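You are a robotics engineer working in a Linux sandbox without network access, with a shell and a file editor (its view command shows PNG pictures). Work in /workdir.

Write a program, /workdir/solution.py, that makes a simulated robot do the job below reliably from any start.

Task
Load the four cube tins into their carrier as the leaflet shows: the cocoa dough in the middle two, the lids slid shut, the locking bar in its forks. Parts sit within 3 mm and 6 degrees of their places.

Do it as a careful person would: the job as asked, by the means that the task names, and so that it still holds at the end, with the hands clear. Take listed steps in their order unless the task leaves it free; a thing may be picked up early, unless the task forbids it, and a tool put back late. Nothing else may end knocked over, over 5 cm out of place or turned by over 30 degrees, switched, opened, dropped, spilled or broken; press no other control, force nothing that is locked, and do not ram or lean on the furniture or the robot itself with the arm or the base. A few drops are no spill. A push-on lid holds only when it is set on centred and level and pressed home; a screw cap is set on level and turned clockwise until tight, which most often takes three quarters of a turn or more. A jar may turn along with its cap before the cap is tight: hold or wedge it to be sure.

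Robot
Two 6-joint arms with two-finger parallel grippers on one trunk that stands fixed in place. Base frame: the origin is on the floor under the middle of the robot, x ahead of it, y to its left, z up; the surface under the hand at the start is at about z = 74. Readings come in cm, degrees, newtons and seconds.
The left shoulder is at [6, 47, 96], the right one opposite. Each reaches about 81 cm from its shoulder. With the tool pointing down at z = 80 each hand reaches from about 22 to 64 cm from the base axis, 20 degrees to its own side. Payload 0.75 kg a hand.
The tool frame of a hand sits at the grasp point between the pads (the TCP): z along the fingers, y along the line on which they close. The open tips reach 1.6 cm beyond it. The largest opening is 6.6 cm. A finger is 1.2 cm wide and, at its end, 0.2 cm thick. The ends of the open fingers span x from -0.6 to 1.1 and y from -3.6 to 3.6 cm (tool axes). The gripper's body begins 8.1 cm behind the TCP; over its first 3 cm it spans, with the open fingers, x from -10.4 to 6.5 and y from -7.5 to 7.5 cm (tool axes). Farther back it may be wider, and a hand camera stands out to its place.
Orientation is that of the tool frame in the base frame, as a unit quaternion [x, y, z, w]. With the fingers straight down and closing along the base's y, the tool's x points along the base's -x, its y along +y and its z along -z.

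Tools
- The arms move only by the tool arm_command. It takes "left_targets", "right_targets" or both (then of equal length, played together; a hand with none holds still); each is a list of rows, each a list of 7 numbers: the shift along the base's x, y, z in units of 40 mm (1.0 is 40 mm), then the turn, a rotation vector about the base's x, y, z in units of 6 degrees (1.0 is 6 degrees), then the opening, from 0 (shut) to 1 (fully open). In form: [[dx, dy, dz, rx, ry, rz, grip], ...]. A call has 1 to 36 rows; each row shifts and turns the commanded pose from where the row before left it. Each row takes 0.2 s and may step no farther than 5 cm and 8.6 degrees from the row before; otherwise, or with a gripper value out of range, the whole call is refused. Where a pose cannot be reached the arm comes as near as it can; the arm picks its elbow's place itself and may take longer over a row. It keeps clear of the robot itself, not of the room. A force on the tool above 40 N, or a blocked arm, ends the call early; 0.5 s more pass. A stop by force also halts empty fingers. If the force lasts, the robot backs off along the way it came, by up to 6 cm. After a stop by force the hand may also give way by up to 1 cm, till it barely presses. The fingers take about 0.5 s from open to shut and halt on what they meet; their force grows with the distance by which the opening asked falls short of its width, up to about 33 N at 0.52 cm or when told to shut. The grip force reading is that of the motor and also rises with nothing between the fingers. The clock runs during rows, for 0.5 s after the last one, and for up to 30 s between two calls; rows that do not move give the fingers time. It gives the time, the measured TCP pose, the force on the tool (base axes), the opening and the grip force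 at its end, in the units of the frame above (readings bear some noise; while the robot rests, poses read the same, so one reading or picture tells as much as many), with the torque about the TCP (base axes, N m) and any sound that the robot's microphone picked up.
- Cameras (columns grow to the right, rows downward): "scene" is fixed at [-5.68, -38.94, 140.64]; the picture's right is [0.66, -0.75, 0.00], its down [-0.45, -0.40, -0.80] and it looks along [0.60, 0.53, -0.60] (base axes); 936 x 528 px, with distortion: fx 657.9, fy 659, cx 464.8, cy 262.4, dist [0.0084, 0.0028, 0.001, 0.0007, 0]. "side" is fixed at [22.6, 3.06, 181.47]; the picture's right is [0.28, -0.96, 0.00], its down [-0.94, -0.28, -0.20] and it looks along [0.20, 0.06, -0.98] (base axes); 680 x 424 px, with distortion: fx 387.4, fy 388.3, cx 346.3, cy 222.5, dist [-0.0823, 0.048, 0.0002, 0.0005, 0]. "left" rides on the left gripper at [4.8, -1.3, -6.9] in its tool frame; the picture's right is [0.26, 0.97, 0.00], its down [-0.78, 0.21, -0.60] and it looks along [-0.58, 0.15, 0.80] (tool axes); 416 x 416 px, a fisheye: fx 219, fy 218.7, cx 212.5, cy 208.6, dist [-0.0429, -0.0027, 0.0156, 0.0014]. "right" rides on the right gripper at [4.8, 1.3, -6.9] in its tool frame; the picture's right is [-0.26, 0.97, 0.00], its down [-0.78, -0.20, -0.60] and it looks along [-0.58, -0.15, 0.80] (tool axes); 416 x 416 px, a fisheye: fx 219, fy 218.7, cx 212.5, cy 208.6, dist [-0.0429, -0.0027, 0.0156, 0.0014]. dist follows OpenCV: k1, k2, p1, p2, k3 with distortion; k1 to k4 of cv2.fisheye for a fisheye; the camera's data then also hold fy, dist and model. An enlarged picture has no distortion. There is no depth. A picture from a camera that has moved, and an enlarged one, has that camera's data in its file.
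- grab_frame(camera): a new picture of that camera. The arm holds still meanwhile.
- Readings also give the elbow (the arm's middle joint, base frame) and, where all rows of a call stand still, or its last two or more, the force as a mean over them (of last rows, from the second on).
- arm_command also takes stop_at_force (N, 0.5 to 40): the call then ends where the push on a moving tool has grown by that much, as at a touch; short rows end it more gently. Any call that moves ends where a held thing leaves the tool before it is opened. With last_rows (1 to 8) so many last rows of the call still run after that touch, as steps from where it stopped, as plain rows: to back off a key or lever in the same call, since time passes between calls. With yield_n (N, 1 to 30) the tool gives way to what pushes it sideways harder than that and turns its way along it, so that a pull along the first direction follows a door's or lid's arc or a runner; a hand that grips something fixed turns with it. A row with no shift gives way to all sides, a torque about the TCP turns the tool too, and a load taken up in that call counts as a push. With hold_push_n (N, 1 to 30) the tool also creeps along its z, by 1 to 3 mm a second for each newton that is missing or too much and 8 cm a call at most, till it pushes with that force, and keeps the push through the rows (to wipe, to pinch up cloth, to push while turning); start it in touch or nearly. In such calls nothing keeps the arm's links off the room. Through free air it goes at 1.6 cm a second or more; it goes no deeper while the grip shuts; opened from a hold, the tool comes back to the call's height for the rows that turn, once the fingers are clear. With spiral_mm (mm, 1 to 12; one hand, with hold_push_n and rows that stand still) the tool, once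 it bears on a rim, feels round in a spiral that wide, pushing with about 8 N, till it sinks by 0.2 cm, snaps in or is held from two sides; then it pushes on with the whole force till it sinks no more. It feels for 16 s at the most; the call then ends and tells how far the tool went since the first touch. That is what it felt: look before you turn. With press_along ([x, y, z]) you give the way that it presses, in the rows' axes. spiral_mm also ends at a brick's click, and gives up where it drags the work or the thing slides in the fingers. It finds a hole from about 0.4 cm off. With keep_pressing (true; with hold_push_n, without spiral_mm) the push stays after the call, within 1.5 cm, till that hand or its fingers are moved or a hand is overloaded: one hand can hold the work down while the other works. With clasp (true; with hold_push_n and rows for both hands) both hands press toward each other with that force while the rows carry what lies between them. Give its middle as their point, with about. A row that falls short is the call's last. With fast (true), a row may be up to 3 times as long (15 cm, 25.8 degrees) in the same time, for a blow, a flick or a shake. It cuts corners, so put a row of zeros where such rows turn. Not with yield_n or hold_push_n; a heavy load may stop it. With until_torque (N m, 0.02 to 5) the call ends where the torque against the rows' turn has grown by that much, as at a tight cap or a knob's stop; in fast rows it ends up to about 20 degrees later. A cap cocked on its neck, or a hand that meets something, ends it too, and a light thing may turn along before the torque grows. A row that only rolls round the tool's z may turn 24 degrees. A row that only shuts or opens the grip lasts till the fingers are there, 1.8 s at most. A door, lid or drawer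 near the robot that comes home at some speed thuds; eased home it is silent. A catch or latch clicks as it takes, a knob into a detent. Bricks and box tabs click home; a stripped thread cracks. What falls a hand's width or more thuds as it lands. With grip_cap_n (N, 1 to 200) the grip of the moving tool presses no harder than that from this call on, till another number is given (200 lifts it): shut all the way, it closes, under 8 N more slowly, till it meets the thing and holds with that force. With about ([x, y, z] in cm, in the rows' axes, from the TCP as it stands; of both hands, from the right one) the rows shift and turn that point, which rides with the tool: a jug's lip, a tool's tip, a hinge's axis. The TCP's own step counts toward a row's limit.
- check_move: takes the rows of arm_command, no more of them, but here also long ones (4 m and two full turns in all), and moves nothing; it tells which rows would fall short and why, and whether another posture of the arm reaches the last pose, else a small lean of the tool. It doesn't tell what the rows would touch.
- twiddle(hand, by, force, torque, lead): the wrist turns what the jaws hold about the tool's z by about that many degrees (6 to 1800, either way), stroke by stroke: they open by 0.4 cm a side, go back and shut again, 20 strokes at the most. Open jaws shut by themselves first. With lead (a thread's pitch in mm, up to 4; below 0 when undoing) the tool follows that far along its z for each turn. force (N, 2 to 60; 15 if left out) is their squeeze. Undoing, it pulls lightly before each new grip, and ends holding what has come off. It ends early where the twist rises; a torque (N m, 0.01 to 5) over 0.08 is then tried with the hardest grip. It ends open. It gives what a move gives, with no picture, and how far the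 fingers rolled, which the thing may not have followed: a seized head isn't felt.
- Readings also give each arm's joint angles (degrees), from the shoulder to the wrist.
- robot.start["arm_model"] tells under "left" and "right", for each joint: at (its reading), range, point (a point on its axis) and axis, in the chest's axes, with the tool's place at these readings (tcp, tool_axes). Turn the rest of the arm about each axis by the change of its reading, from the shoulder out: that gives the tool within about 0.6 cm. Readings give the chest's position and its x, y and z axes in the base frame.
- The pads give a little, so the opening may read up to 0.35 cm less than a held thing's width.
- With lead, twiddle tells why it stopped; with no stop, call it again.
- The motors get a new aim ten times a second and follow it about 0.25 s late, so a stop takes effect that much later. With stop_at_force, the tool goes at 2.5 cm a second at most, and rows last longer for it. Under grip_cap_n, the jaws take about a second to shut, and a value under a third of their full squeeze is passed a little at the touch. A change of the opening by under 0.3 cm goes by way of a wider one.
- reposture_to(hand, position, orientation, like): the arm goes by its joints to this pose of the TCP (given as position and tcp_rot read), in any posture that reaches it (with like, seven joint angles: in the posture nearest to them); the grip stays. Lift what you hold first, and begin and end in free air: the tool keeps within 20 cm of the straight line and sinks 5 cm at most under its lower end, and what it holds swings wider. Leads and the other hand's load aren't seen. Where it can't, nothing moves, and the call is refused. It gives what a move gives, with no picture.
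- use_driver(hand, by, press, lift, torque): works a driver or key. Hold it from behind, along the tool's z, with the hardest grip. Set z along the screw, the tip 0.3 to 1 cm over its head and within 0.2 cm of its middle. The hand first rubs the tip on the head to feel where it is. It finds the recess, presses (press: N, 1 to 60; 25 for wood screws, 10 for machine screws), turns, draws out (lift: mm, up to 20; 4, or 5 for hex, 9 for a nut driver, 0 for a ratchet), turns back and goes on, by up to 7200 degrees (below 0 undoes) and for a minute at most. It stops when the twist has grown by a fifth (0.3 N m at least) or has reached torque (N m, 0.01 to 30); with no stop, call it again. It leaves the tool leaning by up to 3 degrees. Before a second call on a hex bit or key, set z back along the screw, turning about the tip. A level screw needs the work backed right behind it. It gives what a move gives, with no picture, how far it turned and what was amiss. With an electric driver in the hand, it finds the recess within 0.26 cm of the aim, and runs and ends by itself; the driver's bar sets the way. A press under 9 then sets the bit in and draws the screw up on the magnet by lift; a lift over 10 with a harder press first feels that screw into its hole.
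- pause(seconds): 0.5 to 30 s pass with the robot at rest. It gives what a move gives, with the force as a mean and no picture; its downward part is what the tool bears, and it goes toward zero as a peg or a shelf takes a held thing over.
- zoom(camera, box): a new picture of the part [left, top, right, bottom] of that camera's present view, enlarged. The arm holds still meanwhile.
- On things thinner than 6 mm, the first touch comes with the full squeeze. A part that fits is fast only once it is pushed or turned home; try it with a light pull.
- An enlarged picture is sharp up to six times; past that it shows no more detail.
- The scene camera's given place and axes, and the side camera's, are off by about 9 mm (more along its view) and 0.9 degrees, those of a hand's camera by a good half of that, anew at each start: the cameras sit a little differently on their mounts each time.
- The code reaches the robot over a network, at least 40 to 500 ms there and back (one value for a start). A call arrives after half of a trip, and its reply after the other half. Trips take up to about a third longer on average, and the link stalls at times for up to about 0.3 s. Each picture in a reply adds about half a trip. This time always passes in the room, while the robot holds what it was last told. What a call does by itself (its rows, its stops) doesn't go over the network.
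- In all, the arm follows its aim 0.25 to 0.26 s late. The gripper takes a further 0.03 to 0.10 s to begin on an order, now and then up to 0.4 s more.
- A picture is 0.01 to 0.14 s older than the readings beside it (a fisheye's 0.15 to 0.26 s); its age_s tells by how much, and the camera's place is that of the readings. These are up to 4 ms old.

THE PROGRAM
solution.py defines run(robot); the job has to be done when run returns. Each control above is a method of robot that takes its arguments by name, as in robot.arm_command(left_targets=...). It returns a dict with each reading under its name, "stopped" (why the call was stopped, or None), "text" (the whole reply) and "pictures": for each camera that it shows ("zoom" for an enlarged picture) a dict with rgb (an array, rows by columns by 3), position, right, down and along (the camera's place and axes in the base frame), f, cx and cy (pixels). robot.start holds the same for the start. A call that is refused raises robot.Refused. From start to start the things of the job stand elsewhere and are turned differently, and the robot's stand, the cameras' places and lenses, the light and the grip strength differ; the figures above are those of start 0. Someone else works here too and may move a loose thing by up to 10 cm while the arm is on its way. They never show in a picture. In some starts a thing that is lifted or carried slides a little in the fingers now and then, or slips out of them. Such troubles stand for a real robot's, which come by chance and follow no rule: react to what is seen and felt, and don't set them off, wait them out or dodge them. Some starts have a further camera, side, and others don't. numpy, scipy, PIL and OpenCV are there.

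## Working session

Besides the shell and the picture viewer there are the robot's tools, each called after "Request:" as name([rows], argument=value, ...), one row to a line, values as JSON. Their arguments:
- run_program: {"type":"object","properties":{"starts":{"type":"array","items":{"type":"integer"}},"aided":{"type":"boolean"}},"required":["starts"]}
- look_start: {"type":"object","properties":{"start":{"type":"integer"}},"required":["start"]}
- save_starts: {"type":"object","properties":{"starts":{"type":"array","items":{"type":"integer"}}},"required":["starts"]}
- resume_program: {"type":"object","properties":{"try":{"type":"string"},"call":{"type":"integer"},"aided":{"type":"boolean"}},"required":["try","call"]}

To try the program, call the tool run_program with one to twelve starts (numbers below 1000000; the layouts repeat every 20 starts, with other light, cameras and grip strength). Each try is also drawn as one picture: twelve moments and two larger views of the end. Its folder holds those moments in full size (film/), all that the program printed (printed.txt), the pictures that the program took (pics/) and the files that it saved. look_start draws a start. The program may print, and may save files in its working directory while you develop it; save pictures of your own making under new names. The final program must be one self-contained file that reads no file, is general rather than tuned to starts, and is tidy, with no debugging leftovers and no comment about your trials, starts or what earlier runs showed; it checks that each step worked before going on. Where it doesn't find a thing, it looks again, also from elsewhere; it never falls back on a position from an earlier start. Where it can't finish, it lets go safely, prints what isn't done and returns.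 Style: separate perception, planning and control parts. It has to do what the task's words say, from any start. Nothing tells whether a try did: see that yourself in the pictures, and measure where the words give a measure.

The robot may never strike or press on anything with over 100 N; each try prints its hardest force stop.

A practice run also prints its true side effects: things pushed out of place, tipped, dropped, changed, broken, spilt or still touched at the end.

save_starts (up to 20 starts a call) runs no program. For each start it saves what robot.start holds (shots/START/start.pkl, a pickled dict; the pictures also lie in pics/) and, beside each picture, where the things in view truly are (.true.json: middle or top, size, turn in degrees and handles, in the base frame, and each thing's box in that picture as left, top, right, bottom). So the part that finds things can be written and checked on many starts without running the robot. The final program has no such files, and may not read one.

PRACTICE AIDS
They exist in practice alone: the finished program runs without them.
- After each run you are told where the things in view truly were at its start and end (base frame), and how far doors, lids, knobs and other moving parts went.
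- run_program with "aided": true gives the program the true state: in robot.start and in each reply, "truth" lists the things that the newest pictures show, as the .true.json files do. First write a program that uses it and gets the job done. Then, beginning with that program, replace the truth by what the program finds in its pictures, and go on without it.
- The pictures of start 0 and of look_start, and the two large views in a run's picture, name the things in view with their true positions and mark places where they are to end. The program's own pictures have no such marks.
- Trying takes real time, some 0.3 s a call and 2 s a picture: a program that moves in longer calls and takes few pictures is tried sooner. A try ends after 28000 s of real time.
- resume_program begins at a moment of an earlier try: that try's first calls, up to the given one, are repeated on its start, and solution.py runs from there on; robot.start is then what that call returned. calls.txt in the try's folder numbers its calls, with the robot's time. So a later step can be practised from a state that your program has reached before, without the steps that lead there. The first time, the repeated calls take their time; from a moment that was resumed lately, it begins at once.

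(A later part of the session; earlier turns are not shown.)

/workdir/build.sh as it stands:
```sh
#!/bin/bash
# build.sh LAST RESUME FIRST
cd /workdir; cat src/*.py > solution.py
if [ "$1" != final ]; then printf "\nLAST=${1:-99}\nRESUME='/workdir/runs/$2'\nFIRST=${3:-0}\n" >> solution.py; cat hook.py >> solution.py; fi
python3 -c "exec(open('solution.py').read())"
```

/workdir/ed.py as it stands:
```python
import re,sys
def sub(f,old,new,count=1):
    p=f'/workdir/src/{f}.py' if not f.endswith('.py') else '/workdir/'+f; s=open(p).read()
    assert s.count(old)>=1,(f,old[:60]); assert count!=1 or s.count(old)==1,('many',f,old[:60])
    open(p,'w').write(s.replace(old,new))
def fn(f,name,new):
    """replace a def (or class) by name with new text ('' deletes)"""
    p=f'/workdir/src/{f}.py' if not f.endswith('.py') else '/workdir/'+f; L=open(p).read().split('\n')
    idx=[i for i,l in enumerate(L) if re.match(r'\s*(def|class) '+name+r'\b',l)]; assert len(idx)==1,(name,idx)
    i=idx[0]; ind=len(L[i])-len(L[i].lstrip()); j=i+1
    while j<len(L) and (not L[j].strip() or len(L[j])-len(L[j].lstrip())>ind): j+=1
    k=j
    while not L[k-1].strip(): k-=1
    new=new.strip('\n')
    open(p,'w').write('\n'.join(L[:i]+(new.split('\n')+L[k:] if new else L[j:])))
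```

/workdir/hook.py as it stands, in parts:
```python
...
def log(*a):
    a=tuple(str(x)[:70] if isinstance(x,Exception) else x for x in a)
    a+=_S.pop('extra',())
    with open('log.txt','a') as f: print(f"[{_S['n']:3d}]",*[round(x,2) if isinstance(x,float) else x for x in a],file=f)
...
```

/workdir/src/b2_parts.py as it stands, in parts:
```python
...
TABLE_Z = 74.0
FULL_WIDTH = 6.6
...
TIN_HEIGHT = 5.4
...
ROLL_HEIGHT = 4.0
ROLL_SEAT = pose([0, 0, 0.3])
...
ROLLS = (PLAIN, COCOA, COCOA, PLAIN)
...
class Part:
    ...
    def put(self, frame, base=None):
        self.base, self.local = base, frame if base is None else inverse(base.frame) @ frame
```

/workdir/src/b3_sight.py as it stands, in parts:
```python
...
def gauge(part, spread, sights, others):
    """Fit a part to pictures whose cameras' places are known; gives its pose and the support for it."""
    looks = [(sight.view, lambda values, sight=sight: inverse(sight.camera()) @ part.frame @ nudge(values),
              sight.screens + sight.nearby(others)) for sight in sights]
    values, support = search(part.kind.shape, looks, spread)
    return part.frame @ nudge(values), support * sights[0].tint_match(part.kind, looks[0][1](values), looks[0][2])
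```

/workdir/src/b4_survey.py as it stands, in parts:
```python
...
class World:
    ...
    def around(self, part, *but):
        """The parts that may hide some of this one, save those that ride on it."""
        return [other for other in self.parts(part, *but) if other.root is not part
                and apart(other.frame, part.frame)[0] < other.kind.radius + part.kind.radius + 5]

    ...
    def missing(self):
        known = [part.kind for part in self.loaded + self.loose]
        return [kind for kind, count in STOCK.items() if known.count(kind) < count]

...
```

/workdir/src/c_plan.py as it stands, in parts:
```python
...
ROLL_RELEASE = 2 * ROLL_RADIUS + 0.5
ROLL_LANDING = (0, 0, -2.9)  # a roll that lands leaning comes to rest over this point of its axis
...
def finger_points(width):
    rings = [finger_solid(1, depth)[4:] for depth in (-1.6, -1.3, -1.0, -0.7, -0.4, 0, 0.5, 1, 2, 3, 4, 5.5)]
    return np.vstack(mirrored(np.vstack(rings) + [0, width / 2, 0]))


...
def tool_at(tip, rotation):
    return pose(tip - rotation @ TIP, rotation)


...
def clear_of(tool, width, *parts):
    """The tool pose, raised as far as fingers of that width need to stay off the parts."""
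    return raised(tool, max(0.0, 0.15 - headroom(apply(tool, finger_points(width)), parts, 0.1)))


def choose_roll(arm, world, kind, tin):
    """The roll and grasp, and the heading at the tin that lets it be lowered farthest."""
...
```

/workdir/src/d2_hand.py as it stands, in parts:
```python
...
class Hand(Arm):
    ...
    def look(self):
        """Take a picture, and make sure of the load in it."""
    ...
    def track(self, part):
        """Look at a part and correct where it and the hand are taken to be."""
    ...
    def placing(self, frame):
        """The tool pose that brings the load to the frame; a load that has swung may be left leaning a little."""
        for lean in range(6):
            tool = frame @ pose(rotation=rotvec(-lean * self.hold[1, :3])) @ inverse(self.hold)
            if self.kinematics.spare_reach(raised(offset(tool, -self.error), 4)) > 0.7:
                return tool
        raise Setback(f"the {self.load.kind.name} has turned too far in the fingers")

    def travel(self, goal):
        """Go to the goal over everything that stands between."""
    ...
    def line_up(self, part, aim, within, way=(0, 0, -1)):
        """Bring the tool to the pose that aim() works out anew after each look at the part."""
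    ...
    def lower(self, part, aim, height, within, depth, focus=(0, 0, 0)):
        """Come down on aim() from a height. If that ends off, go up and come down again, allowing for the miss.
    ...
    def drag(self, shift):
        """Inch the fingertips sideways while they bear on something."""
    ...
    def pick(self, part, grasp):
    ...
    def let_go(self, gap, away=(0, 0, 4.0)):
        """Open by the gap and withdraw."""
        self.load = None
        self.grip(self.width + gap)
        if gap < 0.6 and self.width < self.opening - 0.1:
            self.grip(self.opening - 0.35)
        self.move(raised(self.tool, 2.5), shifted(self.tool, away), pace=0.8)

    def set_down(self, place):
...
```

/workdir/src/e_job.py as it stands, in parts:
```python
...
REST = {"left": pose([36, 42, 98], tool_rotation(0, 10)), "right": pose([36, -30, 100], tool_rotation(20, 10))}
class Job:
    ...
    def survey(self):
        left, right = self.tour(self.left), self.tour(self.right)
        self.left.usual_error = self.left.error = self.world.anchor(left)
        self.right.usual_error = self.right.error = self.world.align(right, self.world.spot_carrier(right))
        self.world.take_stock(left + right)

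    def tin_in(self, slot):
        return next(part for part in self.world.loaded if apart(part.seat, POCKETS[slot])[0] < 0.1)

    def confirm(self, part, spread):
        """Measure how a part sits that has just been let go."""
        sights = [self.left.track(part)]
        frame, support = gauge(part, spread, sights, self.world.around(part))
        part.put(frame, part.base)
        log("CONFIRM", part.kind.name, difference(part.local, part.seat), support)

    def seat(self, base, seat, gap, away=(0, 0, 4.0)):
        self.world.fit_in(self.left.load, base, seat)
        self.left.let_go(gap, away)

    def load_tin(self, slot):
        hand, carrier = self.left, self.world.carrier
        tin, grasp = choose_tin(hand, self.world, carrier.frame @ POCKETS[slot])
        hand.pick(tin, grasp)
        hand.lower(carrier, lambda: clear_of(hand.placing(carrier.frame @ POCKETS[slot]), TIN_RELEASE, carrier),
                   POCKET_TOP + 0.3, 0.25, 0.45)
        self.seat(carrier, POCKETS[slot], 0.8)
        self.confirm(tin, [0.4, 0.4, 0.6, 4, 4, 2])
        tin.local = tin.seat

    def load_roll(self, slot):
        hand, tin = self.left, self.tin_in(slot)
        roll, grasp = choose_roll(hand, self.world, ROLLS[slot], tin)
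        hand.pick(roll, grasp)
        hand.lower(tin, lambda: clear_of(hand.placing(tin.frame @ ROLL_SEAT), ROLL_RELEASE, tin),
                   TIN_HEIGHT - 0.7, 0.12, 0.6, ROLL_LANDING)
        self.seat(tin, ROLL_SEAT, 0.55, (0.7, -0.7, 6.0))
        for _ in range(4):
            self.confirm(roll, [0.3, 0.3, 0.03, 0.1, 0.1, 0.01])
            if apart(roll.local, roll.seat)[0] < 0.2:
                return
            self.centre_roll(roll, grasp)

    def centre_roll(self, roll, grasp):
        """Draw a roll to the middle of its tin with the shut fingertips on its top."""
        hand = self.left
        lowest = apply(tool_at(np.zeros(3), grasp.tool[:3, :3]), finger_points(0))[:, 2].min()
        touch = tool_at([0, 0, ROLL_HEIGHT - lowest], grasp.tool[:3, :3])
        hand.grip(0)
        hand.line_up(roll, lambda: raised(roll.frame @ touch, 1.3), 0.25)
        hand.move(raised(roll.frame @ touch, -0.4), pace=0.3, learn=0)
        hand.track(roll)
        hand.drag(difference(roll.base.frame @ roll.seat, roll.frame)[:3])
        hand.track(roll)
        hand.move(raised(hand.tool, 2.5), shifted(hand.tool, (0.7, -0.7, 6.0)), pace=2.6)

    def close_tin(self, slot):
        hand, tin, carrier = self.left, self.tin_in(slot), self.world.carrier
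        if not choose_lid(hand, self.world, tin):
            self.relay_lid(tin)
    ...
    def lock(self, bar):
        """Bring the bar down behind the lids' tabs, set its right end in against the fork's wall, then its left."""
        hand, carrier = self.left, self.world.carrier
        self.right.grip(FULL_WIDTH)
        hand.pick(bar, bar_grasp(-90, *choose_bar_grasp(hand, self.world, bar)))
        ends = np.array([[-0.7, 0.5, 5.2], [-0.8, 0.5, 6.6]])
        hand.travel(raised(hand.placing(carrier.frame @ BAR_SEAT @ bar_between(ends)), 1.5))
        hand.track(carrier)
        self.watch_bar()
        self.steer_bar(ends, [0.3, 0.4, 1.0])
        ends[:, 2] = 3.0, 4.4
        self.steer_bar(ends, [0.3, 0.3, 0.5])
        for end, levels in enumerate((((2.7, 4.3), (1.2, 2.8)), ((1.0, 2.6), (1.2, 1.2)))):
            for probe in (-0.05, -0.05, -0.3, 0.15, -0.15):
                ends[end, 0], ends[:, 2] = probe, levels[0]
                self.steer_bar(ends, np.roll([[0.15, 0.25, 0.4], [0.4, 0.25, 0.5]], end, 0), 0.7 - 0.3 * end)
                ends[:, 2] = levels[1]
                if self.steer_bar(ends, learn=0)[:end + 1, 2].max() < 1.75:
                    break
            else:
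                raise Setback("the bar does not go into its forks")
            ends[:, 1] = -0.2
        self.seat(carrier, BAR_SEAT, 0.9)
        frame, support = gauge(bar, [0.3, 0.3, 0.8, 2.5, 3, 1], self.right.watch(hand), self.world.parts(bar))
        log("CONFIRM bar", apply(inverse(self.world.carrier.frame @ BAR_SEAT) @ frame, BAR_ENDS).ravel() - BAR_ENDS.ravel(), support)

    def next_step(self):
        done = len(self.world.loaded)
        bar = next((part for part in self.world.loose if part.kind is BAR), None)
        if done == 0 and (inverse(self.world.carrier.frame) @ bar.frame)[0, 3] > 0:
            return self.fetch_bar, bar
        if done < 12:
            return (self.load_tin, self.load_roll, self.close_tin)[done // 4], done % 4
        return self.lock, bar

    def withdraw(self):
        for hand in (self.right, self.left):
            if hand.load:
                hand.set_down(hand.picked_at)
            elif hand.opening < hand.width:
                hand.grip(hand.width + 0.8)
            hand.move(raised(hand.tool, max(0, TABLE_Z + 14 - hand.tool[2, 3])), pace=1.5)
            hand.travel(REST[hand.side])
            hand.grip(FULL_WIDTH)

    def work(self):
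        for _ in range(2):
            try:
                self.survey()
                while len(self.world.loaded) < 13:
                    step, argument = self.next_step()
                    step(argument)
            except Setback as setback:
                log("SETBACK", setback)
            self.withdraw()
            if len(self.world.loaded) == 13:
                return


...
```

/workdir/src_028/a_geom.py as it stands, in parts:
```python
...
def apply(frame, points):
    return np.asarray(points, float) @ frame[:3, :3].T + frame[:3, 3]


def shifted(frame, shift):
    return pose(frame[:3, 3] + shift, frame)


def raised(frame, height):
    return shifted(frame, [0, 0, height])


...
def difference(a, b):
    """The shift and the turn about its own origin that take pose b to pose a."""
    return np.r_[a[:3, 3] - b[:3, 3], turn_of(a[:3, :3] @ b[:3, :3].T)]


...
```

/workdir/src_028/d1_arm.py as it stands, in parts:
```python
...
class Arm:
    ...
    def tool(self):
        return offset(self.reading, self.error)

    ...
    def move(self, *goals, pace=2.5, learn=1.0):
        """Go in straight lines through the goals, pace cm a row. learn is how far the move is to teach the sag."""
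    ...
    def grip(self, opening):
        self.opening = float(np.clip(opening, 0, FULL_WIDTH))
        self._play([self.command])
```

Request:
resume_program(try="028_start2", call=537, aided=true)

```text
start 2: the program ran to its end; ended at 1047 s after 75 calls; force stops 0; side effects: none; picture: runs/030_start2/film.png
truly, at the start (base frame, cm): tin carrier middle [57.6, 17.1, 77.2], turned -98.0 degrees; cube tin middle [43.0, 39.6, 76.7], turned -119.0 degrees; frozen plain dough roll middle [44.8, 29.1, 76.4], turned -97.0 degrees; sliding lid middle [42.1, -1.3, 75.4], turned -93.0 degrees; cube tin middle [39.8, 50.1, 76.7], turned -54.0 degrees; frozen cocoa dough roll middle [43.1, 15.2, 76.4], turned -27.0 degrees; sliding lid middle [38.9, -16.7, 75.4], turned -88.0 degrees; cube tin middle [65.0, 45.0, 76.7], turned -110.0 degrees; frozen cocoa dough roll middle [42.2, 8.3, 76.4], turned 43.0 degrees; sliding lid middle [54.0, -6.7, 75.4], turned -98.0 degrees; cube tin middle [56.2, 44.0, 76.7], turned -88.0 degrees; frozen plain dough roll middle [43.9, 22.1, 76.4], turned 113.0 degrees; sliding lid middle [65.7, -14.7, 75.4], turned -112.0 degrees; locking bar middle [71.0, 22.9, 74.8], turned -95.0 degrees; dough tray middle [43.5, 18.7, 74.4], turned -97.0 degrees; valve cage middle [46.5, -28.5, 75.5], turned -90.0 degrees
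truly, at the end (base frame, cm): tin carrier middle [58.4, 16.8, 77.2], turned -99.0 degrees; cube tin middle [58.4, 12.9, 77.1], turned -99.0 degrees; sliding lid middle [57.1, 5.3, 80.5], turned -99.0 degrees; cube tin middle [57.3, 5.4, 77.1], turned -99.0 degrees; sliding lid middle [58.3, 12.8, 80.5], turned -98.0 degrees; sliding lid middle [59.4, 20.5, 80.5], turned -99.0 degrees; cube tin middle [59.6, 20.4, 77.1], turned -99.0 degrees; sliding lid middle [60.5, 27.9, 80.5], turned -98.0 degrees; locking bar middle [55.3, 17.3, 79.2], turned -99.0 degrees; valve cage middle [46.5, -28.5, 75.5], turned -90.0 degrees; filling spout middle [45.9, -40.7, 76.7], turned -90.0 degrees; valve ball middle [48.5, -36.1, 75.5], turned -90.0 degrees; jam hopper middle [60.0, -41.0, 79.2], turned -90.0 degrees; hopper lid middle [57.5, -28.2, 75.6], turned -90.0 degrees; dough tray middle [43.5, 18.7, 74.4], turned -97.0 degrees; drip tray middle [41.8, -58.0, 74.8], turned -90.0 degrees
```

```bash
cd /workdir && ./lg 030_start2 537 725 | cut -c1-200
```

```text
030_start2
[553] survey missing []
[553] == lock t 903.5 real 43
[554] r grip 6.6 -> 6.57
[555] l grip 2.6 -> 2.59
[557] l bar .65 tip [-1.11 .43 4.34]
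[559] l bar .63 tip [-.29 -.15 3.10]
[561] l bar .62 tip [-.04 .09 2.87]
[563] l bar .60 tip [-.08 .11 .73]
[565] l grip .0 -> .55
[569] l carrier .77 load [-3.23 .48 11.68 2.34 .37 .98] .56 true [-3.39 .27 11.75] 3
[573] bar [.15 .54 6.48] [-.25 .50 8.15] .64 true [-3.29 .28 11.75] 3
[573] steer [-.70 .50 5.20] [-.80 .50 6.60]
[577] bar [-.90 .79 4.77] [-1.07 .72 6.91] .69 true [-4.12 .45 10.25] 4
[577] steer [-.70 .50 3.00] [-.80 .50 4.40]
[581] bar [-1.02 .56 2.72] [-.96 .53 4.10] .72 true [-4.19 .24 7.75] 3
[585] bar [-.61 .40 3.13] [-.76 .37 4.42] .73 true [-3.86 .09 8.25] 3
[585] steer [-.05 .50 2.70] [-.80 .50 4.30]
[589] bar [-.08 .34 3.03] [-.65 .30 4.46] .71 true [-3.47 .15 8.15] 3
[589] steer [-.05 .50 1.20] [-.80 .50 2.80]
[593] bar [-.13 .88 .86] [-1.17 .81 2.61] .76 true [-3.86 .70 6.05] 3
[593] steer [-.05 -.20 1.00] [-.05 -.20 2.60]
[597] bar [-.05 -.06 .99] [-.05 -.10 2.71] .71 true [-3.11 -.19 6.15] 3
[597] steer [-.05 -.20 1.20] [-.05 -.20 1.20]
[601] bar [-.20 -.07 1.32] [-.17 -.07 1.54] .74 true [-3.24 -.01 5.55] 0
[602] l grip 1.45 -> 1.42
[606] CONFIRM bar [.04 .14 -.07 -.19 .14 .33] .8
[609] r grip 6.6 -> 6.57
[612] l grip 6.6 -> 6.55
[612] == end 1046.9 170
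```

```bash
cd /workdir && grep -h STOPPED runs/028_start4/log.txt; cat > e1.py <<'EOF'
from ed import *
sub('e_job','[[-0.7, 0.5, 5.2], [-0.8, 0.5, 6.6]]','[[-0.7, 0.4, 5.2], [-0.8, 0.4, 6.6]]')
fn('e_job','confirm','''
    def measure(self, part, spread, sight=None):
        """How far a part that has been put in lies from its seat."""
        sight = sight or self.left.track(part)
        part.local = part.seat
        frame, support = gauge(part, spread, [sight], self.world.around(part))
        part.put(frame, part.base)
        log("CONFIRM", part.kind.name, difference(part.local, part.seat), support)
        return difference(part.local, part.seat)
''')
sub('e_job','self.confirm(','self.measure(',0)
fn('e_job','load_roll','''
    def load_roll(self, slot):
        hand, tin = self.left, self.tin_in(slot)
        roll, grasp = choose_roll(hand, self.world, ROLLS[slot], tin)
        hand.pick(roll, grasp)
        hand.lower(tin, lambda: clear_of(hand.placing(tin.frame @ ROLL_SEAT), ROLL_RELEASE, tin),
                   TIN_HEIGHT - 0.7, 0.12, 0.6, ROLL_LANDING)
        self.seat(tin, ROLL_SEAT, 0.55, (0.7, -0.7, 6.0))
        for _ in range(4):
            if np.linalg.norm(self.roll_offset(roll)) < 0.18:
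                return
            self.centre_roll(roll, grasp)

    def roll_offset(self, roll):
        """How far a roll stands from the middle of its tin, which itself has some play in its pocket."""
        sight = self.left.track(roll)
        self.measure(roll.base, [0.1, 0.1, 0.02, 0.1, 0.1, 1.0], sight)
        return roll.base.frame[:3, :2] @ self.measure(roll, [0.45, 0.45, 0.03, 0.1, 0.1, 0.01], sight)[:2]
''')
fn('e_job','centre_roll','''
    def centre_roll(self, roll, grasp):
        """Draw a roll to the middle of its tin with the shut fingertips on its top."""
        hand = self.left
        lowest = apply(tool_at(np.zeros(3), grasp.tool[:3, :3]), finger_points(0))[:, 2].min()
        touch = tool_at([0, 0, ROLL_HEIGHT - lowest], grasp.tool[:3, :3])
        hand.grip(0)
        hand.line_up(roll, lambda: raised(roll.frame @ touch, 1.3), 0.25)
        hand.move(raised(roll.frame @ touch, -0.3), pace=0.3, learn=0)
        for _ in range(5):
            miss = self.roll_offset(roll)
            if np.linalg.norm(miss) < 0.1:
                break
            hand.drag(-0.8 * miss)
        hand.move(raised(hand.tool, 2.5), shifted(hand.tool, (0.7, -0.7, 6.0)), pace=2.6)
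''')
fn('e_job','withdraw','''
    def withdraw(self):
        for hand in (self.right, self.left):
            try:
                if hand.load:
                    hand.look()
                    hand.set_down(hand.picked_at)
            except Setback as setback:
                log("SETBACK", setback)
            if hand.opening < hand.width:
                hand.load = None
                hand.grip(hand.width + 0.8)
            hand.move(raised(hand.tool, max(0, TABLE_Z + 14 - hand.tool[2, 3])), pace=1.5)
            hand.travel(REST[hand.side])
            hand.grip(FULL_WIDTH)
''')
sub('e_job','for _ in range(2):\n            try','for _ in range(7):\n            try')
sub('e_job','''                self.survey()
''','''                self.survey()
                if self.world.missing():
                    return
''')
sub('e_job','''        return self.lock, bar
''','''        self.withdraw()
        self.survey()
        return self.lock, self.world.loose[0]
''')
EOF
python3 e1.py && ./build.sh 99
```

```text
[ 50] STOPPED stopped in row 11 (left hand): the held thing left the tool; the commanded pose is now the measured one
```

Request:
run_program(starts=[5,6,7,8,9,10,11,12,13,14,15,16], aided=true)

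```text
start 5: the program ran to its end; ended at 138 s after 50 calls; force stops 0; side effects: none; picture: runs/031_start5/film.png
truly, at the start (base frame, cm): tin carrier middle [59.2, 16.5, 77.2], turned -88.0 degrees; cube tin middle [41.3, 41.2, 76.7], turned -85.0 degrees; frozen plain dough roll middle [45.9, 31.0, 76.4], turned -95.0 degrees; sliding lid middle [44.7, -1.8, 75.4], turned -110.0 degrees; cube tin middle [41.8, 50.7, 76.7], turned -101.0 degrees; frozen cocoa dough roll middle [44.7, 17.0, 76.4], turned -25.0 degrees; sliding lid middle [42.9, -13.9, 75.4], turned -69.0 degrees; cube tin middle [57.2, 40.7, 76.7], turned -74.0 degrees; frozen cocoa dough roll middle [44.1, 10.1, 76.4], turned 45.0 degrees; sliding lid middle [55.8, -6.4, 75.4], turned -91.0 degrees; cube tin middle [60.5, 51.6, 76.7], turned -115.0 degrees; frozen plain dough roll middle [45.3, 24.0, 76.4], turned 115.0 degrees; sliding lid middle [55.3, -16.6, 75.4], turned -59.0 degrees; locking bar middle [67.8, 12.0, 74.8], turned -90.0 degrees; valve cage middle [46.5, -28.5, 75.5], turned -90.0 degrees; dough tray middle [45.0, 20.5, 74.4], turned -95.0 degrees
truly, at the end (base frame, cm): tin carrier middle [59.2, 16.5, 77.2], turned -88.0 degrees; cube tin middle [41.3, 41.2, 76.7], turned -85.0 degrees; frozen plain dough roll middle [45.9, 31.0, 76.4], turned -95.0 degrees; sliding lid middle [44.7, -1.8, 75.4], turned -110.0 degrees; cube tin middle [41.8, 50.7, 76.7], turned -101.0 degrees; frozen cocoa dough roll middle [44.7, 17.0, 76.4], turned -25.0 degrees; sliding lid middle [42.9, -13.9, 75.4], turned -69.0 degrees; cube tin middle [57.2, 40.7, 76.7], turned -74.0 degrees; frozen cocoa dough roll middle [44.1, 10.1, 76.4], turned 45.0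 degrees; sliding lid middle [55.8, -6.4, 75.4], turned -91.0 degrees; cube tin middle [60.5, 51.6, 76.7], turned -115.0 degrees; frozen plain dough roll middle [45.3, 24.0, 76.4], turned 115.0 degrees; sliding lid middle [55.3, -16.6, 75.4], turned -59.0 degrees; locking bar middle [35.8, 22.2, 74.8], turned -88.0 degrees; dough tray middle [45.0, 20.5, 74.4], turned -95.0 degrees; valve cage middle [46.5, -28.5, 75.5], turned -90.0 degrees
the left hand did not get where it was sent

start 6: the program ran to its end; ended at 382 s after 146 calls; force stops 0; side effects: none; picture: runs/031_start6/film.png
truly, at the start (base frame, cm): tin carrier middle [61.1, 16.8, 77.2], turned -93.0 degrees; cube tin middle [35.4, 30.6, 76.7], turned -89.0 degrees; frozen plain dough roll middle [46.4, 25.4, 76.4], turned -96.0 degrees; sliding lid middle [41.1, -6.2, 75.4], turned -95.0 degrees; cube tin middle [48.5, 42.4, 76.7], turned -93.0 degrees; frozen cocoa dough roll middle [45.0, 11.5, 76.4], turned -26.0 degrees; sliding lid middle [39.5, -15.6, 75.4], turned -101.0 degrees; cube tin middle [61.3, 39.1, 76.7], turned -92.0 degrees; frozen cocoa dough roll middle [44.3, 4.5, 76.4], turned 44.0 degrees; sliding lid middle [52.7, -6.9, 75.4], turned -94.0 degrees; cube tin middle [64.1, 54.3, 76.7], turned -76.0 degrees; frozen plain dough roll middle [45.7, 18.4, 76.4], turned 114.0 degrees; sliding lid middle [66.4, -17.2, 75.4], turned -105.0 degrees; locking bar middle [69.5, 14.4, 74.8], turned -87.0 degrees; dough tray middle [45.3, 14.9, 74.4], turned -96.0 degrees; valve cage middle [46.5, -28.5, 75.5], turned -90.0 degrees
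truly, at the end (base frame, cm): tin carrier middle [61.1, 16.8, 77.2], turned -93.0 degrees; cube tin middle [35.4, 30.6, 76.7], turned -89.0 degrees; frozen plain dough roll middle [46.4, 25.4, 76.4], turned -96.0 degrees; sliding lid middle [41.1, -6.2, 75.4], turned -95.0 degrees; cube tin middle [48.3, 42.3, 76.7], turned -92.0 degrees; frozen cocoa dough roll middle [45.0, 11.5, 76.4], turned -26.0 degrees; sliding lid middle [39.5, -15.6, 75.4], turned -101.0 degrees; cube tin middle [61.3, 39.1, 76.7], turned -92.0 degrees; frozen cocoa dough roll middle [44.3, 4.5, 76.4], turned 44.0 degrees; sliding lid middle [52.7, -6.9, 75.4], turned -94.0 degrees; cube tin middle [64.1, 54.3, 76.7], turned -76.0 degrees; frozen plain dough roll middle [45.7, 18.4, 76.4], turned 114.0 degrees; sliding lid middle [66.4, -17.2, 75.4], turned -105.0 degrees; locking bar middle [55.3, 42.7, 74.8], turned -93.0 degrees; valve cage middle [46.5, -28.5, 75.5], turned -90.0 degrees; filling spout middle [45.9, -40.7, 76.7], turned -90.0 degrees

start 7: the program ran to its end; ended at 1456 s after 951 calls; force stops 0; side effects: none; picture: runs/031_start7/film.png
truly, at the start (base frame, cm): tin carrier middle [62.2, 17.7, 77.2], turned -89.0 degrees; cube tin middle [48.3, 39.2, 76.7], turned -101.0 degrees; frozen plain dough roll middle [40.2, 30.0, 76.4], turned -92.0 degrees; sliding lid middle [50.5, 3.6, 75.4], turned -106.0 degrees; cube tin middle [38.6, 41.0, 76.7], turned -61.0 degrees; frozen cocoa dough roll middle [39.8, 16.0, 76.4], turned -22.0 degrees; sliding lid middle [46.6, -20.6, 75.4], turned -95.0 degrees; cube tin middle [59.8, 39.6, 76.7], turned -90.0 degrees; frozen cocoa dough roll middle [39.5, 9.0, 76.4], turned 48.0 degrees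; sliding lid middle [47.9, -7.1, 75.4], turned -102.0 degrees; cube tin middle [60.0, 50.0, 76.7], turned -116.0 degrees; frozen plain dough roll middle [40.0, 23.0, 76.4], turned 118.0 degrees; sliding lid middle [63.6, -13.4, 75.4], turned -103.0 degrees; locking bar middle [70.5, 17.0, 74.8], turned -90.0 degrees; dough tray middle [39.9, 19.5, 74.4], turned -92.0 degrees; valve cage middle [46.5, -28.5, 75.5], turned -90.0 degrees
truly, at the end (base frame, cm): tin carrier middle [62.6, 17.6, 77.2], turned -88.0 degrees; cube tin middle [63.1, 21.4, 77.1], turned -88.0 degrees; frozen plain dough roll middle [63.9, 5.8, 76.7], turned -92.0 degrees; sliding lid middle [63.2, 13.7, 80.5], turned -89.0 degrees; cube tin middle [63.5, 6.2, 77.1], turned -88.0 degrees; frozen cocoa dough roll middle [63.5, 13.6, 76.7], turned -47.0 degrees; sliding lid middle [63.0, 21.4, 80.5], turned -88.0 degrees; cube tin middle [63.3, 13.8, 77.1], turned -88.0 degrees; frozen cocoa dough roll middle [63.0, 21.4, 76.7], turned 23.0 degrees; sliding lid middle [63.4, 6.1, 80.5], turned -88.0 degrees; cube tin middle [62.9, 29.0, 77.1], turned -89.0 degrees; frozen plain dough roll middle [62.7, 29.0, 76.7], turned 94.0 degrees; sliding lid middle [62.8, 28.9, 80.5], turned -89.0 degrees; locking bar middle [59.4, 17.6, 79.2], turned -88.0 degrees; valve cage middle [46.5, -28.5, 75.5], turned -90.0 degrees; filling spout middle [45.9, -40.7, 76.7], turned -90.0 degrees

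start 8: the program ran to its end; ended at 639 s after 205 calls; force stops 0; side effects: none; picture: runs/031_start8/film.png
truly, at the start (base frame, cm): tin carrier middle [62.1, 16.4, 77.2], turned -89.0 degrees; cube tin middle [44.4, 40.4, 76.7], turned -82.0 degrees; frozen plain dough roll middle [44.8, 26.6, 76.4], turned -105.0 degrees; sliding lid middle [41.7, -5.4, 75.4], turned -98.0 degrees; cube tin middle [40.2, 51.0, 76.7], turned -118.0 degrees; frozen cocoa dough roll middle [41.2, 13.1, 76.4], turned -35.0 degrees; sliding lid middle [38.3, -15.2, 75.4], turned -66.0 degrees; cube tin middle [59.0, 40.8, 76.7], turned -73.0 degrees; frozen cocoa dough roll middle [39.5, 6.3, 76.4], turned 35.0 degrees; sliding lid middle [66.1, -9.6, 75.4], turned -75.0 degrees; cube tin middle [56.1, 50.0, 76.7], turned -108.0 degrees; frozen plain dough roll middle [43.0, 19.8, 76.4], turned 105.0 degrees; sliding lid middle [57.3, -10.3, 75.4], turned -89.0 degrees; locking bar middle [69.3, 13.2, 74.8], turned -89.0 degrees; valve cage middle [46.5, -28.5, 75.5], turned -90.0 degrees; valve ball middle [48.5, -36.1, 75.5], turned -90.0 degrees
truly, at the end (base frame, cm): tin carrier middle [62.1, 16.4, 77.2], turned -89.0 degrees; cube tin middle [44.4, 40.4, 76.7], turned -82.0 degrees; frozen plain dough roll middle [44.8, 26.6, 76.4], turned -105.0 degrees; sliding lid middle [41.7, -5.4, 75.4], turned -98.0 degrees; cube tin middle [40.2, 51.0, 76.7], turned -118.0 degrees; frozen cocoa dough roll middle [41.2, 13.1, 76.4], turned -35.0 degrees; sliding lid middle [38.3, -15.2, 75.4], turned -66.0 degrees; cube tin middle [59.0, 40.8, 76.7], turned -73.0 degrees; frozen cocoa dough roll middle [39.5, 6.3, 76.4], turned 35.0 degrees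; sliding lid middle [66.1, -9.6, 75.4], turned -75.0 degrees; cube tin middle [56.1, 50.0, 76.7], turned -108.0 degrees; frozen plain dough roll middle [43.0, 19.8, 76.4], turned 105.0 degrees; sliding lid middle [57.3, -10.3, 75.4], turned -89.0 degrees; locking bar middle [69.3, 13.2, 74.8], turned -89.0 degrees; valve cage middle [46.5, -28.5, 75.5], turned -90.0 degrees; filling spout middle [45.9, -40.7, 76.7], turned -90.0 degrees

start 9: the program ran to its end; ended at 973 s after 595 calls; force stops 0; side effects: none; picture: runs/031_start9/film.png
truly, at the start (base frame, cm): tin carrier middle [56.8, 17.6, 77.2], turned -97.0 degrees; cube tin middle [46.0, 39.2, 76.7], turned -91.0 degrees; frozen plain dough roll middle [43.6, 29.7, 76.4], turned -100.0 degrees; sliding lid middle [37.3, -2.1, 75.4], turned -92.0 degrees; cube tin middle [48.0, 54.1, 76.7], turned -84.0 degrees; frozen cocoa dough roll middle [41.3, 15.9, 76.4], turned -30.0 degrees; sliding lid middle [38.3, -15.0, 75.4], turned -91.0 degrees; cube tin middle [61.0, 40.5, 76.7], turned -104.0 degrees; frozen cocoa dough roll middle [40.1, 9.0, 76.4], turned 40.0 degrees; sliding lid middle [55.4, -5.2, 75.4], turned -87.0 degrees; cube tin middle [60.1, 53.5, 76.7], turned -122.0 degrees; frozen plain dough roll middle [42.5, 22.8, 76.4], turned 110.0 degrees; sliding lid middle [65.4, -15.6, 75.4], turned -75.0 degrees; locking bar middle [67.4, 18.6, 74.8], turned -93.0 degrees; dough tray middle [41.9, 19.4, 74.4], turned -100.0 degrees; valve cage middle [46.5, -28.5, 75.5], turned -90.0 degrees
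truly, at the end (base frame, cm): tin carrier middle [56.9, 17.6, 77.2], turned -96.0 degrees; cube tin middle [56.2, 6.1, 77.1], turned -96.0 degrees; frozen plain dough roll middle [56.2, 6.0, 76.7], turned -132.0 degrees; sliding lid middle [56.1, 6.1, 80.5], turned -96.0 degrees; cube tin middle [57.0, 13.7, 77.1], turned -96.0 degrees; frozen cocoa dough roll middle [57.0, 13.6, 76.7], turned -60.0 degrees; sliding lid middle [56.9, 13.6, 80.5], turned -96.0 degrees; cube tin middle [58.7, 28.8, 77.1], turned -96.0 degrees; sliding lid middle [57.7, 21.2, 80.5], turned -96.0 degrees; cube tin middle [57.9, 21.2, 77.1], turned -96.0 degrees; frozen plain dough roll middle [58.7, 28.8, 76.7], turned 76.0 degrees; sliding lid middle [58.6, 28.8, 80.5], turned -96.0 degrees; locking bar middle [53.7, 18.0, 79.2], turned -96.0 degrees; valve cage middle [46.5, -28.5, 75.5], turned -90.0 degrees; filling spout middle [45.9, -40.7, 76.7], turned -90.0 degrees; valve ball middle [48.5, -36.1, 75.5], turned -90.0 degrees

start 10: the program ran to its end; ended at 801 s after 505 calls; force stops 0; side effects: none; picture: runs/031_start10/film.png
truly, at the start (base frame, cm): tin carrier middle [60.3, 17.3, 77.2], turned -83.0 degrees; cube tin middle [39.6, 37.8, 76.7], turned -88.0 degrees; frozen plain dough roll middle [43.3, 27.7, 76.4], turned -104.0 degrees; sliding lid middle [48.4, -5.6, 75.4], turned -89.0 degrees; cube tin middle [48.2, 38.6, 76.7], turned -85.0 degrees; frozen cocoa dough roll middle [40.0, 14.1, 76.4], turned -34.0 degrees; sliding lid middle [46.6, -17.0, 75.4], turned -117.0 degrees; cube tin middle [63.4, 40.8, 76.7], turned -103.0 degrees; frozen cocoa dough roll middle [38.4, 7.3, 76.4], turned 36.0 degrees; sliding lid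 middle [56.7, -5.6, 75.4], turned -91.0 degrees; cube tin middle [69.7, 49.7, 76.7], turned -100.0 degrees; frozen plain dough roll middle [41.7, 20.9, 76.4], turned 106.0 degrees; sliding lid middle [57.6, -14.7, 75.4], turned -74.0 degrees; locking bar middle [70.3, 15.2, 74.8], turned -90.0 degrees; dough tray middle [40.8, 17.5, 74.4], turned -104.0 degrees; valve cage middle [46.5, -28.5, 75.5], turned -90.0 degrees
truly, at the end (base frame, cm): tin carrier middle [60.3, 17.3, 77.2], turned -83.0 degrees; cube tin middle [39.6, 37.8, 76.7], turned -88.0 degrees; frozen plain dough roll middle [43.3, 27.7, 76.4], turned -104.0 degrees; sliding lid middle [48.4, -5.6, 75.4], turned -89.0 degrees; cube tin middle [48.2, 38.6, 76.7], turned -85.0 degrees; frozen cocoa dough roll middle [40.0, 14.1, 76.4], turned -34.0 degrees; sliding lid middle [46.6, -17.0, 75.4], turned -117.0 degrees; cube tin middle [63.4, 40.8, 76.7], turned -103.0 degrees; frozen cocoa dough roll middle [38.4, 7.3, 76.4], turned 36.0 degrees; sliding lid middle [56.7, -5.6, 75.4], turned -91.0 degrees; cube tin middle [69.7, 49.7, 76.7], turned -100.0 degrees; frozen plain dough roll middle [41.7, 20.9, 76.4], turned 106.0 degrees; sliding lid middle [57.6, -14.7, 75.4], turned -74.0 degrees; locking bar middle [55.7, 52.1, 74.8], turned -87.0 degrees; valve cage middle [46.5, -28.5, 75.5], turned -90.0 degrees; filling spout middle [45.9, -40.7, 76.7], turned -90.0 degrees

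start 11: the program ran to its end; ended at 3493 s after 2470 calls; force stops 0; side effects: none; picture: runs/031_start11/film.png
truly, at the start (base frame, cm): tin carrier middle [56.6, 17.2, 77.2], turned -88.0 degrees; cube tin middle [39.9, 36.1, 76.7], turned -83.0 degrees; frozen plain dough roll middle [41.3, 25.8, 76.4], turned -80.0 degrees; sliding lid middle [41.7, -5.8, 75.4], turned -97.0 degrees; cube tin middle [48.2, 48.9, 76.7], turned -95.0 degrees; frozen cocoa dough roll middle [43.7, 12.0, 76.4], turned -10.0 degrees; sliding lid middle [40.7, -16.5, 75.4], turned -104.0 degrees; cube tin middle [51.2, 39.5, 76.7], turned -93.0 degrees; frozen cocoa dough roll middle [44.9, 5.1, 76.4], turned 60.0 degrees; sliding lid middle [59.9, -5.8, 75.4], turned -87.0 degrees; cube tin middle [69.0, 46.3, 76.7], turned -112.0 degrees; frozen plain dough roll middle [42.5, 18.9, 76.4], turned 130.0 degrees; sliding lid middle [68.3, -14.7, 75.4], turned -80.0 degrees; locking bar middle [67.4, 12.6, 74.8], turned -92.0 degrees; dough tray middle [43.1, 15.5, 74.4], turned -80.0 degrees; valve cage middle [46.5, -28.5, 75.5], turned -90.0 degrees
truly, at the end (base frame, cm): tin carrier middle [56.6, 17.2, 77.2], turned -88.0 degrees; cube tin middle [39.9, 36.1, 76.7], turned -83.0 degrees; frozen plain dough roll middle [41.3, 25.8, 76.4], turned -80.0 degrees; sliding lid middle [41.7, -5.8, 75.4], turned -97.0 degrees; cube tin middle [48.2, 48.9, 76.7], turned -95.0 degrees; frozen cocoa dough roll middle [43.7, 12.0, 76.4], turned -10.0 degrees; sliding lid middle [40.7, -16.5, 75.4], turned -104.0 degrees; cube tin middle [51.2, 39.5, 76.7], turned -93.0 degrees; frozen cocoa dough roll middle [44.9, 5.1, 76.4], turned 60.0 degrees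; sliding lid middle [59.9, -5.8, 75.4], turned -87.0 degrees; cube tin middle [69.0, 46.3, 76.7], turned -112.0 degrees; frozen plain dough roll middle [42.5, 18.9, 76.4], turned 130.0 degrees; sliding lid middle [68.3, -14.7, 75.4], turned -80.0 degrees; locking bar middle [61.5, 42.5, 74.8], turned -82.0 degrees; valve cage middle [46.5, -28.5, 75.5], turned -90.0 degrees; filling spout middle [45.9, -40.7, 76.7], turned -90.0 degrees
the right arm was stopped: stopped in row 1 (left hand): the held thing left the tool; the commanded pose is now the measured one

start 12: the program ran to its end; ended at 943 s after 580 calls; force stops 0; side effects: none; picture: runs/031_start12/film.png
truly, at the start (base frame, cm): tin carrier middle [59.6, 16.8, 77.2], turned -91.0 degrees; cube tin middle [43.5, 40.2, 76.7], turned -82.0 degrees; frozen plain dough roll middle [45.2, 29.9, 76.4], turned -105.0 degrees; sliding lid middle [38.5, -1.6, 75.4], turned -98.0 degrees; cube tin middle [45.7, 53.0, 76.7], turned -126.0 degrees; frozen cocoa dough roll middle [41.6, 16.4, 76.4], turned -35.0 degrees; sliding lid middle [45.8, -12.3, 75.4], turned -116.0 degrees; cube tin middle [52.4, 40.6, 76.7], turned -97.0 degrees; frozen cocoa dough roll middle [39.8, 9.6, 76.4], turned 35.0 degrees; sliding lid middle [60.7, -6.2, 75.4], turned -78.0 degrees; cube tin middle [56.3, 53.9, 76.7], turned -72.0 degrees; frozen plain dough roll middle [43.4, 23.1, 76.4], turned 105.0 degrees; sliding lid middle [57.6, -16.7, 75.4], turned -62.0 degrees; locking bar middle [70.0, 22.9, 74.8], turned -89.0 degrees; dough tray middle [42.5, 19.8, 74.4], turned -105.0 degrees; valve cage middle [46.5, -28.5, 75.5], turned -90.0 degrees
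truly, at the end (base frame, cm): tin carrier middle [60.1, 16.7, 77.2], turned -91.0 degrees; cube tin middle [60.4, 5.2, 77.1], turned -91.0 degrees; frozen plain dough roll middle [60.4, 5.3, 76.7], turned -107.0 degrees; sliding lid middle [60.3, 5.3, 80.5], turned -91.0 degrees; cube tin middle [60.6, 12.8, 77.1], turned -91.0 degrees; frozen cocoa dough roll middle [60.6, 12.7, 76.7], turned -62.0 degrees; sliding lid middle [60.5, 12.8, 80.5], turned -91.0 degrees; cube tin middle [60.7, 20.4, 77.1], turned -91.0 degrees; frozen cocoa dough roll middle [60.8, 20.4, 76.7], turned 10.0 degrees; sliding lid middle [60.6, 20.4, 80.5], turned -90.0 degrees; cube tin middle [60.9, 28.0, 77.1], turned -91.0 degrees; frozen plain dough roll middle [60.9, 28.0, 76.7], turned 79.0 degrees; sliding lid middle [60.7, 28.0, 80.5], turned -91.0 degrees; locking bar middle [56.9, 16.8, 79.2], turned -91.0 degrees; valve cage middle [46.5, -28.5, 75.5], turned -90.0 degrees; filling spout middle [45.9, -40.7, 76.7], turned -90.0 degrees

start 13: the program ran to its end; ended at 156 s after 57 calls; force stops 1, the hardest at 40 N; side effects: none; picture: runs/031_start13/film.png
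truly, at the start (base frame, cm): tin carrier middle [62.0, 17.2, 77.2], turned -88.0 degrees; cube tin middle [44.6, 38.0, 76.7], turned -63.0 degrees; frozen plain dough roll middle [44.1, 26.2, 76.4], turned -97.0 degrees; sliding lid middle [39.5, -5.9, 75.4], turned -103.0 degrees; cube tin middle [45.6, 48.4, 76.7], turned -74.0 degrees; frozen cocoa dough roll middle [42.4, 12.3, 76.4], turned -27.0 degrees; sliding lid middle [40.4, -15.0, 75.4], turned -92.0 degrees; cube tin middle [64.5, 40.5, 76.7], turned -79.0 degrees; frozen cocoa dough roll middle [41.5, 5.4, 76.4], turned 43.0 degrees; sliding lid middle [51.4, -5.7, 75.4], turned -84.0 degrees; cube tin middle [56.9, 51.4, 76.7], turned -114.0 degrees; frozen plain dough roll middle [43.2, 19.3, 76.4], turned 113.0 degrees; sliding lid middle [66.8, -10.0, 75.4], turned -67.0 degrees; locking bar middle [70.1, 17.5, 74.8], turned -87.0 degrees; dough tray middle [42.8, 15.8, 74.4], turned -97.0 degrees; valve cage middle [46.5, -28.5, 75.5], turned -90.0 degrees
truly, at the end (base frame, cm): tin carrier middle [56.5, 19.8, 77.2], turned -88.0 degrees; cube tin middle [44.6, 38.0, 76.7], turned -63.0 degrees; frozen plain dough roll middle [44.1, 26.2, 76.4], turned -97.0 degrees; sliding lid middle [39.5, -5.9, 75.4], turned -103.0 degrees; cube tin middle [45.6, 48.4, 76.7], turned -74.0 degrees; frozen cocoa dough roll middle [42.4, 12.3, 76.4], turned -27.0 degrees; sliding lid middle [40.4, -15.0, 75.4], turned -92.0 degrees; cube tin middle [64.5, 40.5, 76.7], turned -79.0 degrees; frozen cocoa dough roll middle [41.5, 5.4, 76.4], turned 43.0 degrees; sliding lid middle [51.4, -5.7, 75.4], turned -84.0 degrees; cube tin middle [56.9, 51.4, 76.7], turned -114.0 degrees; frozen plain dough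 roll middle [43.2, 19.3, 76.4], turned 113.0 degrees; sliding lid middle [66.8, -10.0, 75.4], turned -67.0 degrees; locking bar middle [53.1, 21.1, 78.3], turned -90.0 degrees; valve cage middle [46.5, -28.5, 75.5], turned -90.0 degrees; filling spout middle [45.9, -40.7, 76.7], turned -90.0 degrees

start 14: the program ran to its end; ended at 298 s after 105 calls; force stops 0; side effects: none; picture: runs/031_start14/film.png
truly, at the start (base frame, cm): tin carrier middle [62.6, 17.1, 77.2], turned -87.0 degrees; cube tin middle [40.6, 40.1, 76.7], turned -73.0 degrees; frozen plain dough roll middle [37.2, 29.2, 76.4], turned -74.0 degrees; sliding lid middle [47.7, -2.3, 75.4], turned -96.0 degrees; cube tin middle [47.6, 54.0, 76.7], turned -79.0 degrees; frozen cocoa dough roll middle [41.1, 15.8, 76.4], turned -4.0 degrees; sliding lid middle [38.0, -9.3, 75.4], turned -118.0 degrees; cube tin middle [58.4, 39.7, 76.7], turned -84.0 degrees; frozen cocoa dough roll middle [43.1, 9.1, 76.4], turned 66.0 degrees; sliding lid middle [59.4, -5.8, 75.4], turned -81.0 degrees; cube tin middle [59.7, 51.8, 76.7], turned -84.0 degrees; frozen plain dough roll middle [39.2, 22.5, 76.4], turned 136.0 degrees; sliding lid middle [49.7, -11.0, 75.4], turned -91.0 degrees; locking bar middle [70.4, 22.5, 74.8], turned -90.0 degrees; dough tray middle [40.1, 19.2, 74.4], turned -74.0 degrees; valve cage middle [46.5, -28.5, 75.5], turned -90.0 degrees
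truly, at the end (base frame, cm): tin carrier middle [62.6, 17.1, 77.2], turned -87.0 degrees; cube tin middle [40.6, 40.1, 76.7], turned -73.0 degrees; frozen plain dough roll middle [37.2, 29.2, 76.4], turned -74.0 degrees; sliding lid middle [47.7, -2.3, 75.4], turned -96.0 degrees; cube tin middle [47.6, 54.0, 76.7], turned -79.0 degrees; frozen cocoa dough roll middle [41.1, 15.8, 76.4], turned -4.0 degrees; sliding lid middle [38.0, -9.3, 75.4], turned -118.0 degrees; cube tin middle [58.4, 39.7, 76.7], turned -84.0 degrees; frozen cocoa dough roll middle [43.1, 9.1, 76.4], turned 66.0 degrees; sliding lid middle [59.4, -5.8, 75.4], turned -81.0 degrees; cube tin middle [59.7, 51.8, 76.7], turned -84.0 degrees; frozen plain dough roll middle [39.2, 22.5, 76.4], turned 136.0 degrees; sliding lid middle [49.7, -11.0, 75.4], turned -91.0 degrees; locking bar middle [53.1, 22.5, 74.8], turned -90.0 degrees; valve cage middle [46.5, -28.5, 75.5], turned -90.0 degrees; filling spout middle [45.9, -40.7, 76.7], turned -90.0 degrees

start 15: the program ran to its end; ended at 1226 s after 636 calls; force stops 0; side effects: none; picture: runs/031_start15/film.png
truly, at the start (base frame, cm): tin carrier middle [56.3, 17.4, 77.2], turned -85.0 degrees; cube tin middle [42.8, 36.2, 76.7], turned -80.0 degrees; frozen plain dough roll middle [42.4, 25.0, 76.4], turned -102.0 degrees; sliding lid middle [43.3, -6.9, 75.4], turned -96.0 degrees; cube tin middle [47.7, 52.1, 76.7], turned -124.0 degrees; frozen cocoa dough roll middle [39.4, 11.3, 76.4], turned -32.0 degrees; sliding lid middle [40.5, -17.1, 75.4], turned -121.0 degrees; cube tin middle [65.6, 43.6, 76.7], turned -70.0 degrees; frozen cocoa dough roll middle [37.9, 4.5, 76.4], turned 38.0 degrees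; sliding lid middle [55.9, -6.8, 75.4], turned -88.0 degrees; cube tin middle [58.6, 52.9, 76.7], turned -64.0 degrees; frozen plain dough roll middle [40.9, 18.1, 76.4], turned 108.0 degrees; sliding lid middle [54.8, -15.6, 75.4], turned -95.0 degrees; locking bar middle [67.1, 12.6, 74.8], turned -84.0 degrees; feed cup middle [25.0, 89.0, 76.5], turned -90.0 degrees; spray gun body middle [38.5, 103.5, 78.6], turned -90.0 degrees
truly, at the end (base frame, cm): tin carrier middle [56.5, 17.4, 77.2], turned -85.0 degrees; cube tin middle [57.4, 13.6, 77.1], turned -85.0 degrees; frozen plain dough roll middle [58.2, 5.9, 76.7], turned -123.0 degrees; sliding lid middle [58.0, 5.9, 80.5], turned -85.0 degrees; cube tin middle [58.1, 6.0, 77.1], turned -85.0 degrees; frozen cocoa dough roll middle [57.3, 13.6, 76.7], turned -53.0 degrees; sliding lid middle [57.2, 13.5, 80.5], turned -84.0 degrees; cube tin middle [56.1, 28.8, 77.1], turned -85.0 degrees; frozen cocoa dough roll middle [56.6, 21.0, 76.7], turned 17.0 degrees; sliding lid middle [56.5, 21.2, 80.5], turned -85.0 degrees; cube tin middle [56.7, 21.2, 77.1], turned -85.0 degrees; frozen plain dough roll middle [56.0, 28.8, 76.7], turned 86.0 degrees; sliding lid middle [56.0, 28.7, 80.5], turned -85.0 degrees; locking bar middle [53.3, 17.0, 79.2], turned -85.0 degrees; valve cage middle [46.5, -28.5, 75.5], turned -90.0 degrees; filling spout middle [45.9, -40.7, 76.7], turned -90.0 degrees

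start 16: the program ran to its end; ended at 1126 s after 595 calls; force stops 0; side effects: none; picture: runs/031_start16/film.png
truly, at the start (base frame, cm): tin carrier middle [56.7, 16.8, 77.2], turned -90.0 degrees; cube tin middle [47.4, 38.2, 76.7], turned -83.0 degrees; frozen plain dough roll middle [38.5, 24.1, 76.4], turned -71.0 degrees; sliding lid middle [45.2, -7.3, 75.4], turned -89.0 degrees; cube tin middle [43.6, 50.1, 76.7], turned -114.0 degrees; frozen cocoa dough roll middle [43.0, 10.9, 76.4], turned -1.0 degrees; sliding lid middle [35.2, -11.9, 75.4], turned -103.0 degrees; cube tin middle [65.6, 44.9, 76.7], turned -93.0 degrees; frozen cocoa dough roll middle [45.2, 4.2, 76.4], turned 69.0 degrees; sliding lid middle [55.8, -6.6, 75.4], turned -100.0 degrees; cube tin middle [55.1, 53.1, 76.7], turned -82.0 degrees; frozen plain dough roll middle [40.7, 17.5, 76.4], turned 139.0 degrees; sliding lid middle [66.1, -15.0, 75.4], turned -82.0 degrees; locking bar middle [64.3, 9.5, 74.8], turned -88.0 degrees; dough tray middle [41.8, 14.2, 74.4], turned -71.0 degrees; valve cage middle [46.5, -28.5, 75.5], turned -90.0 degrees
truly, at the end (base frame, cm): tin carrier middle [56.7, 17.0, 77.2], turned -90.0 degrees; cube tin middle [57.3, 13.1, 77.1], turned -90.0 degrees; frozen plain dough roll middle [57.4, 5.5, 76.7], turned -116.0 degrees; sliding lid middle [57.2, 13.1, 80.5], turned -90.0 degrees; cube tin middle [57.3, 5.5, 77.1], turned -90.0 degrees; frozen cocoa dough roll middle [57.3, 13.0, 76.7], turned -21.0 degrees; sliding lid middle [57.2, 5.5, 80.5], turned -90.0 degrees; cube tin middle [57.3, 28.3, 77.1], turned -90.0 degrees; frozen cocoa dough roll middle [57.4, 20.7, 76.7], turned 43.0 degrees; sliding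 lid middle [57.2, 20.7, 80.5], turned -90.0 degrees; cube tin middle [57.3, 20.7, 77.1], turned -90.0 degrees; frozen plain dough roll middle [57.3, 28.2, 76.7], turned 112.0 degrees; sliding lid middle [57.2, 28.3, 80.5], turned -90.0 degrees; locking bar middle [53.6, 16.9, 79.2], turned -90.0 degrees; valve cage middle [46.5, -28.5, 75.5], turned -90.0 degrees; filling spout middle [45.9, -40.7, 76.7], turned -90.0 degrees
```

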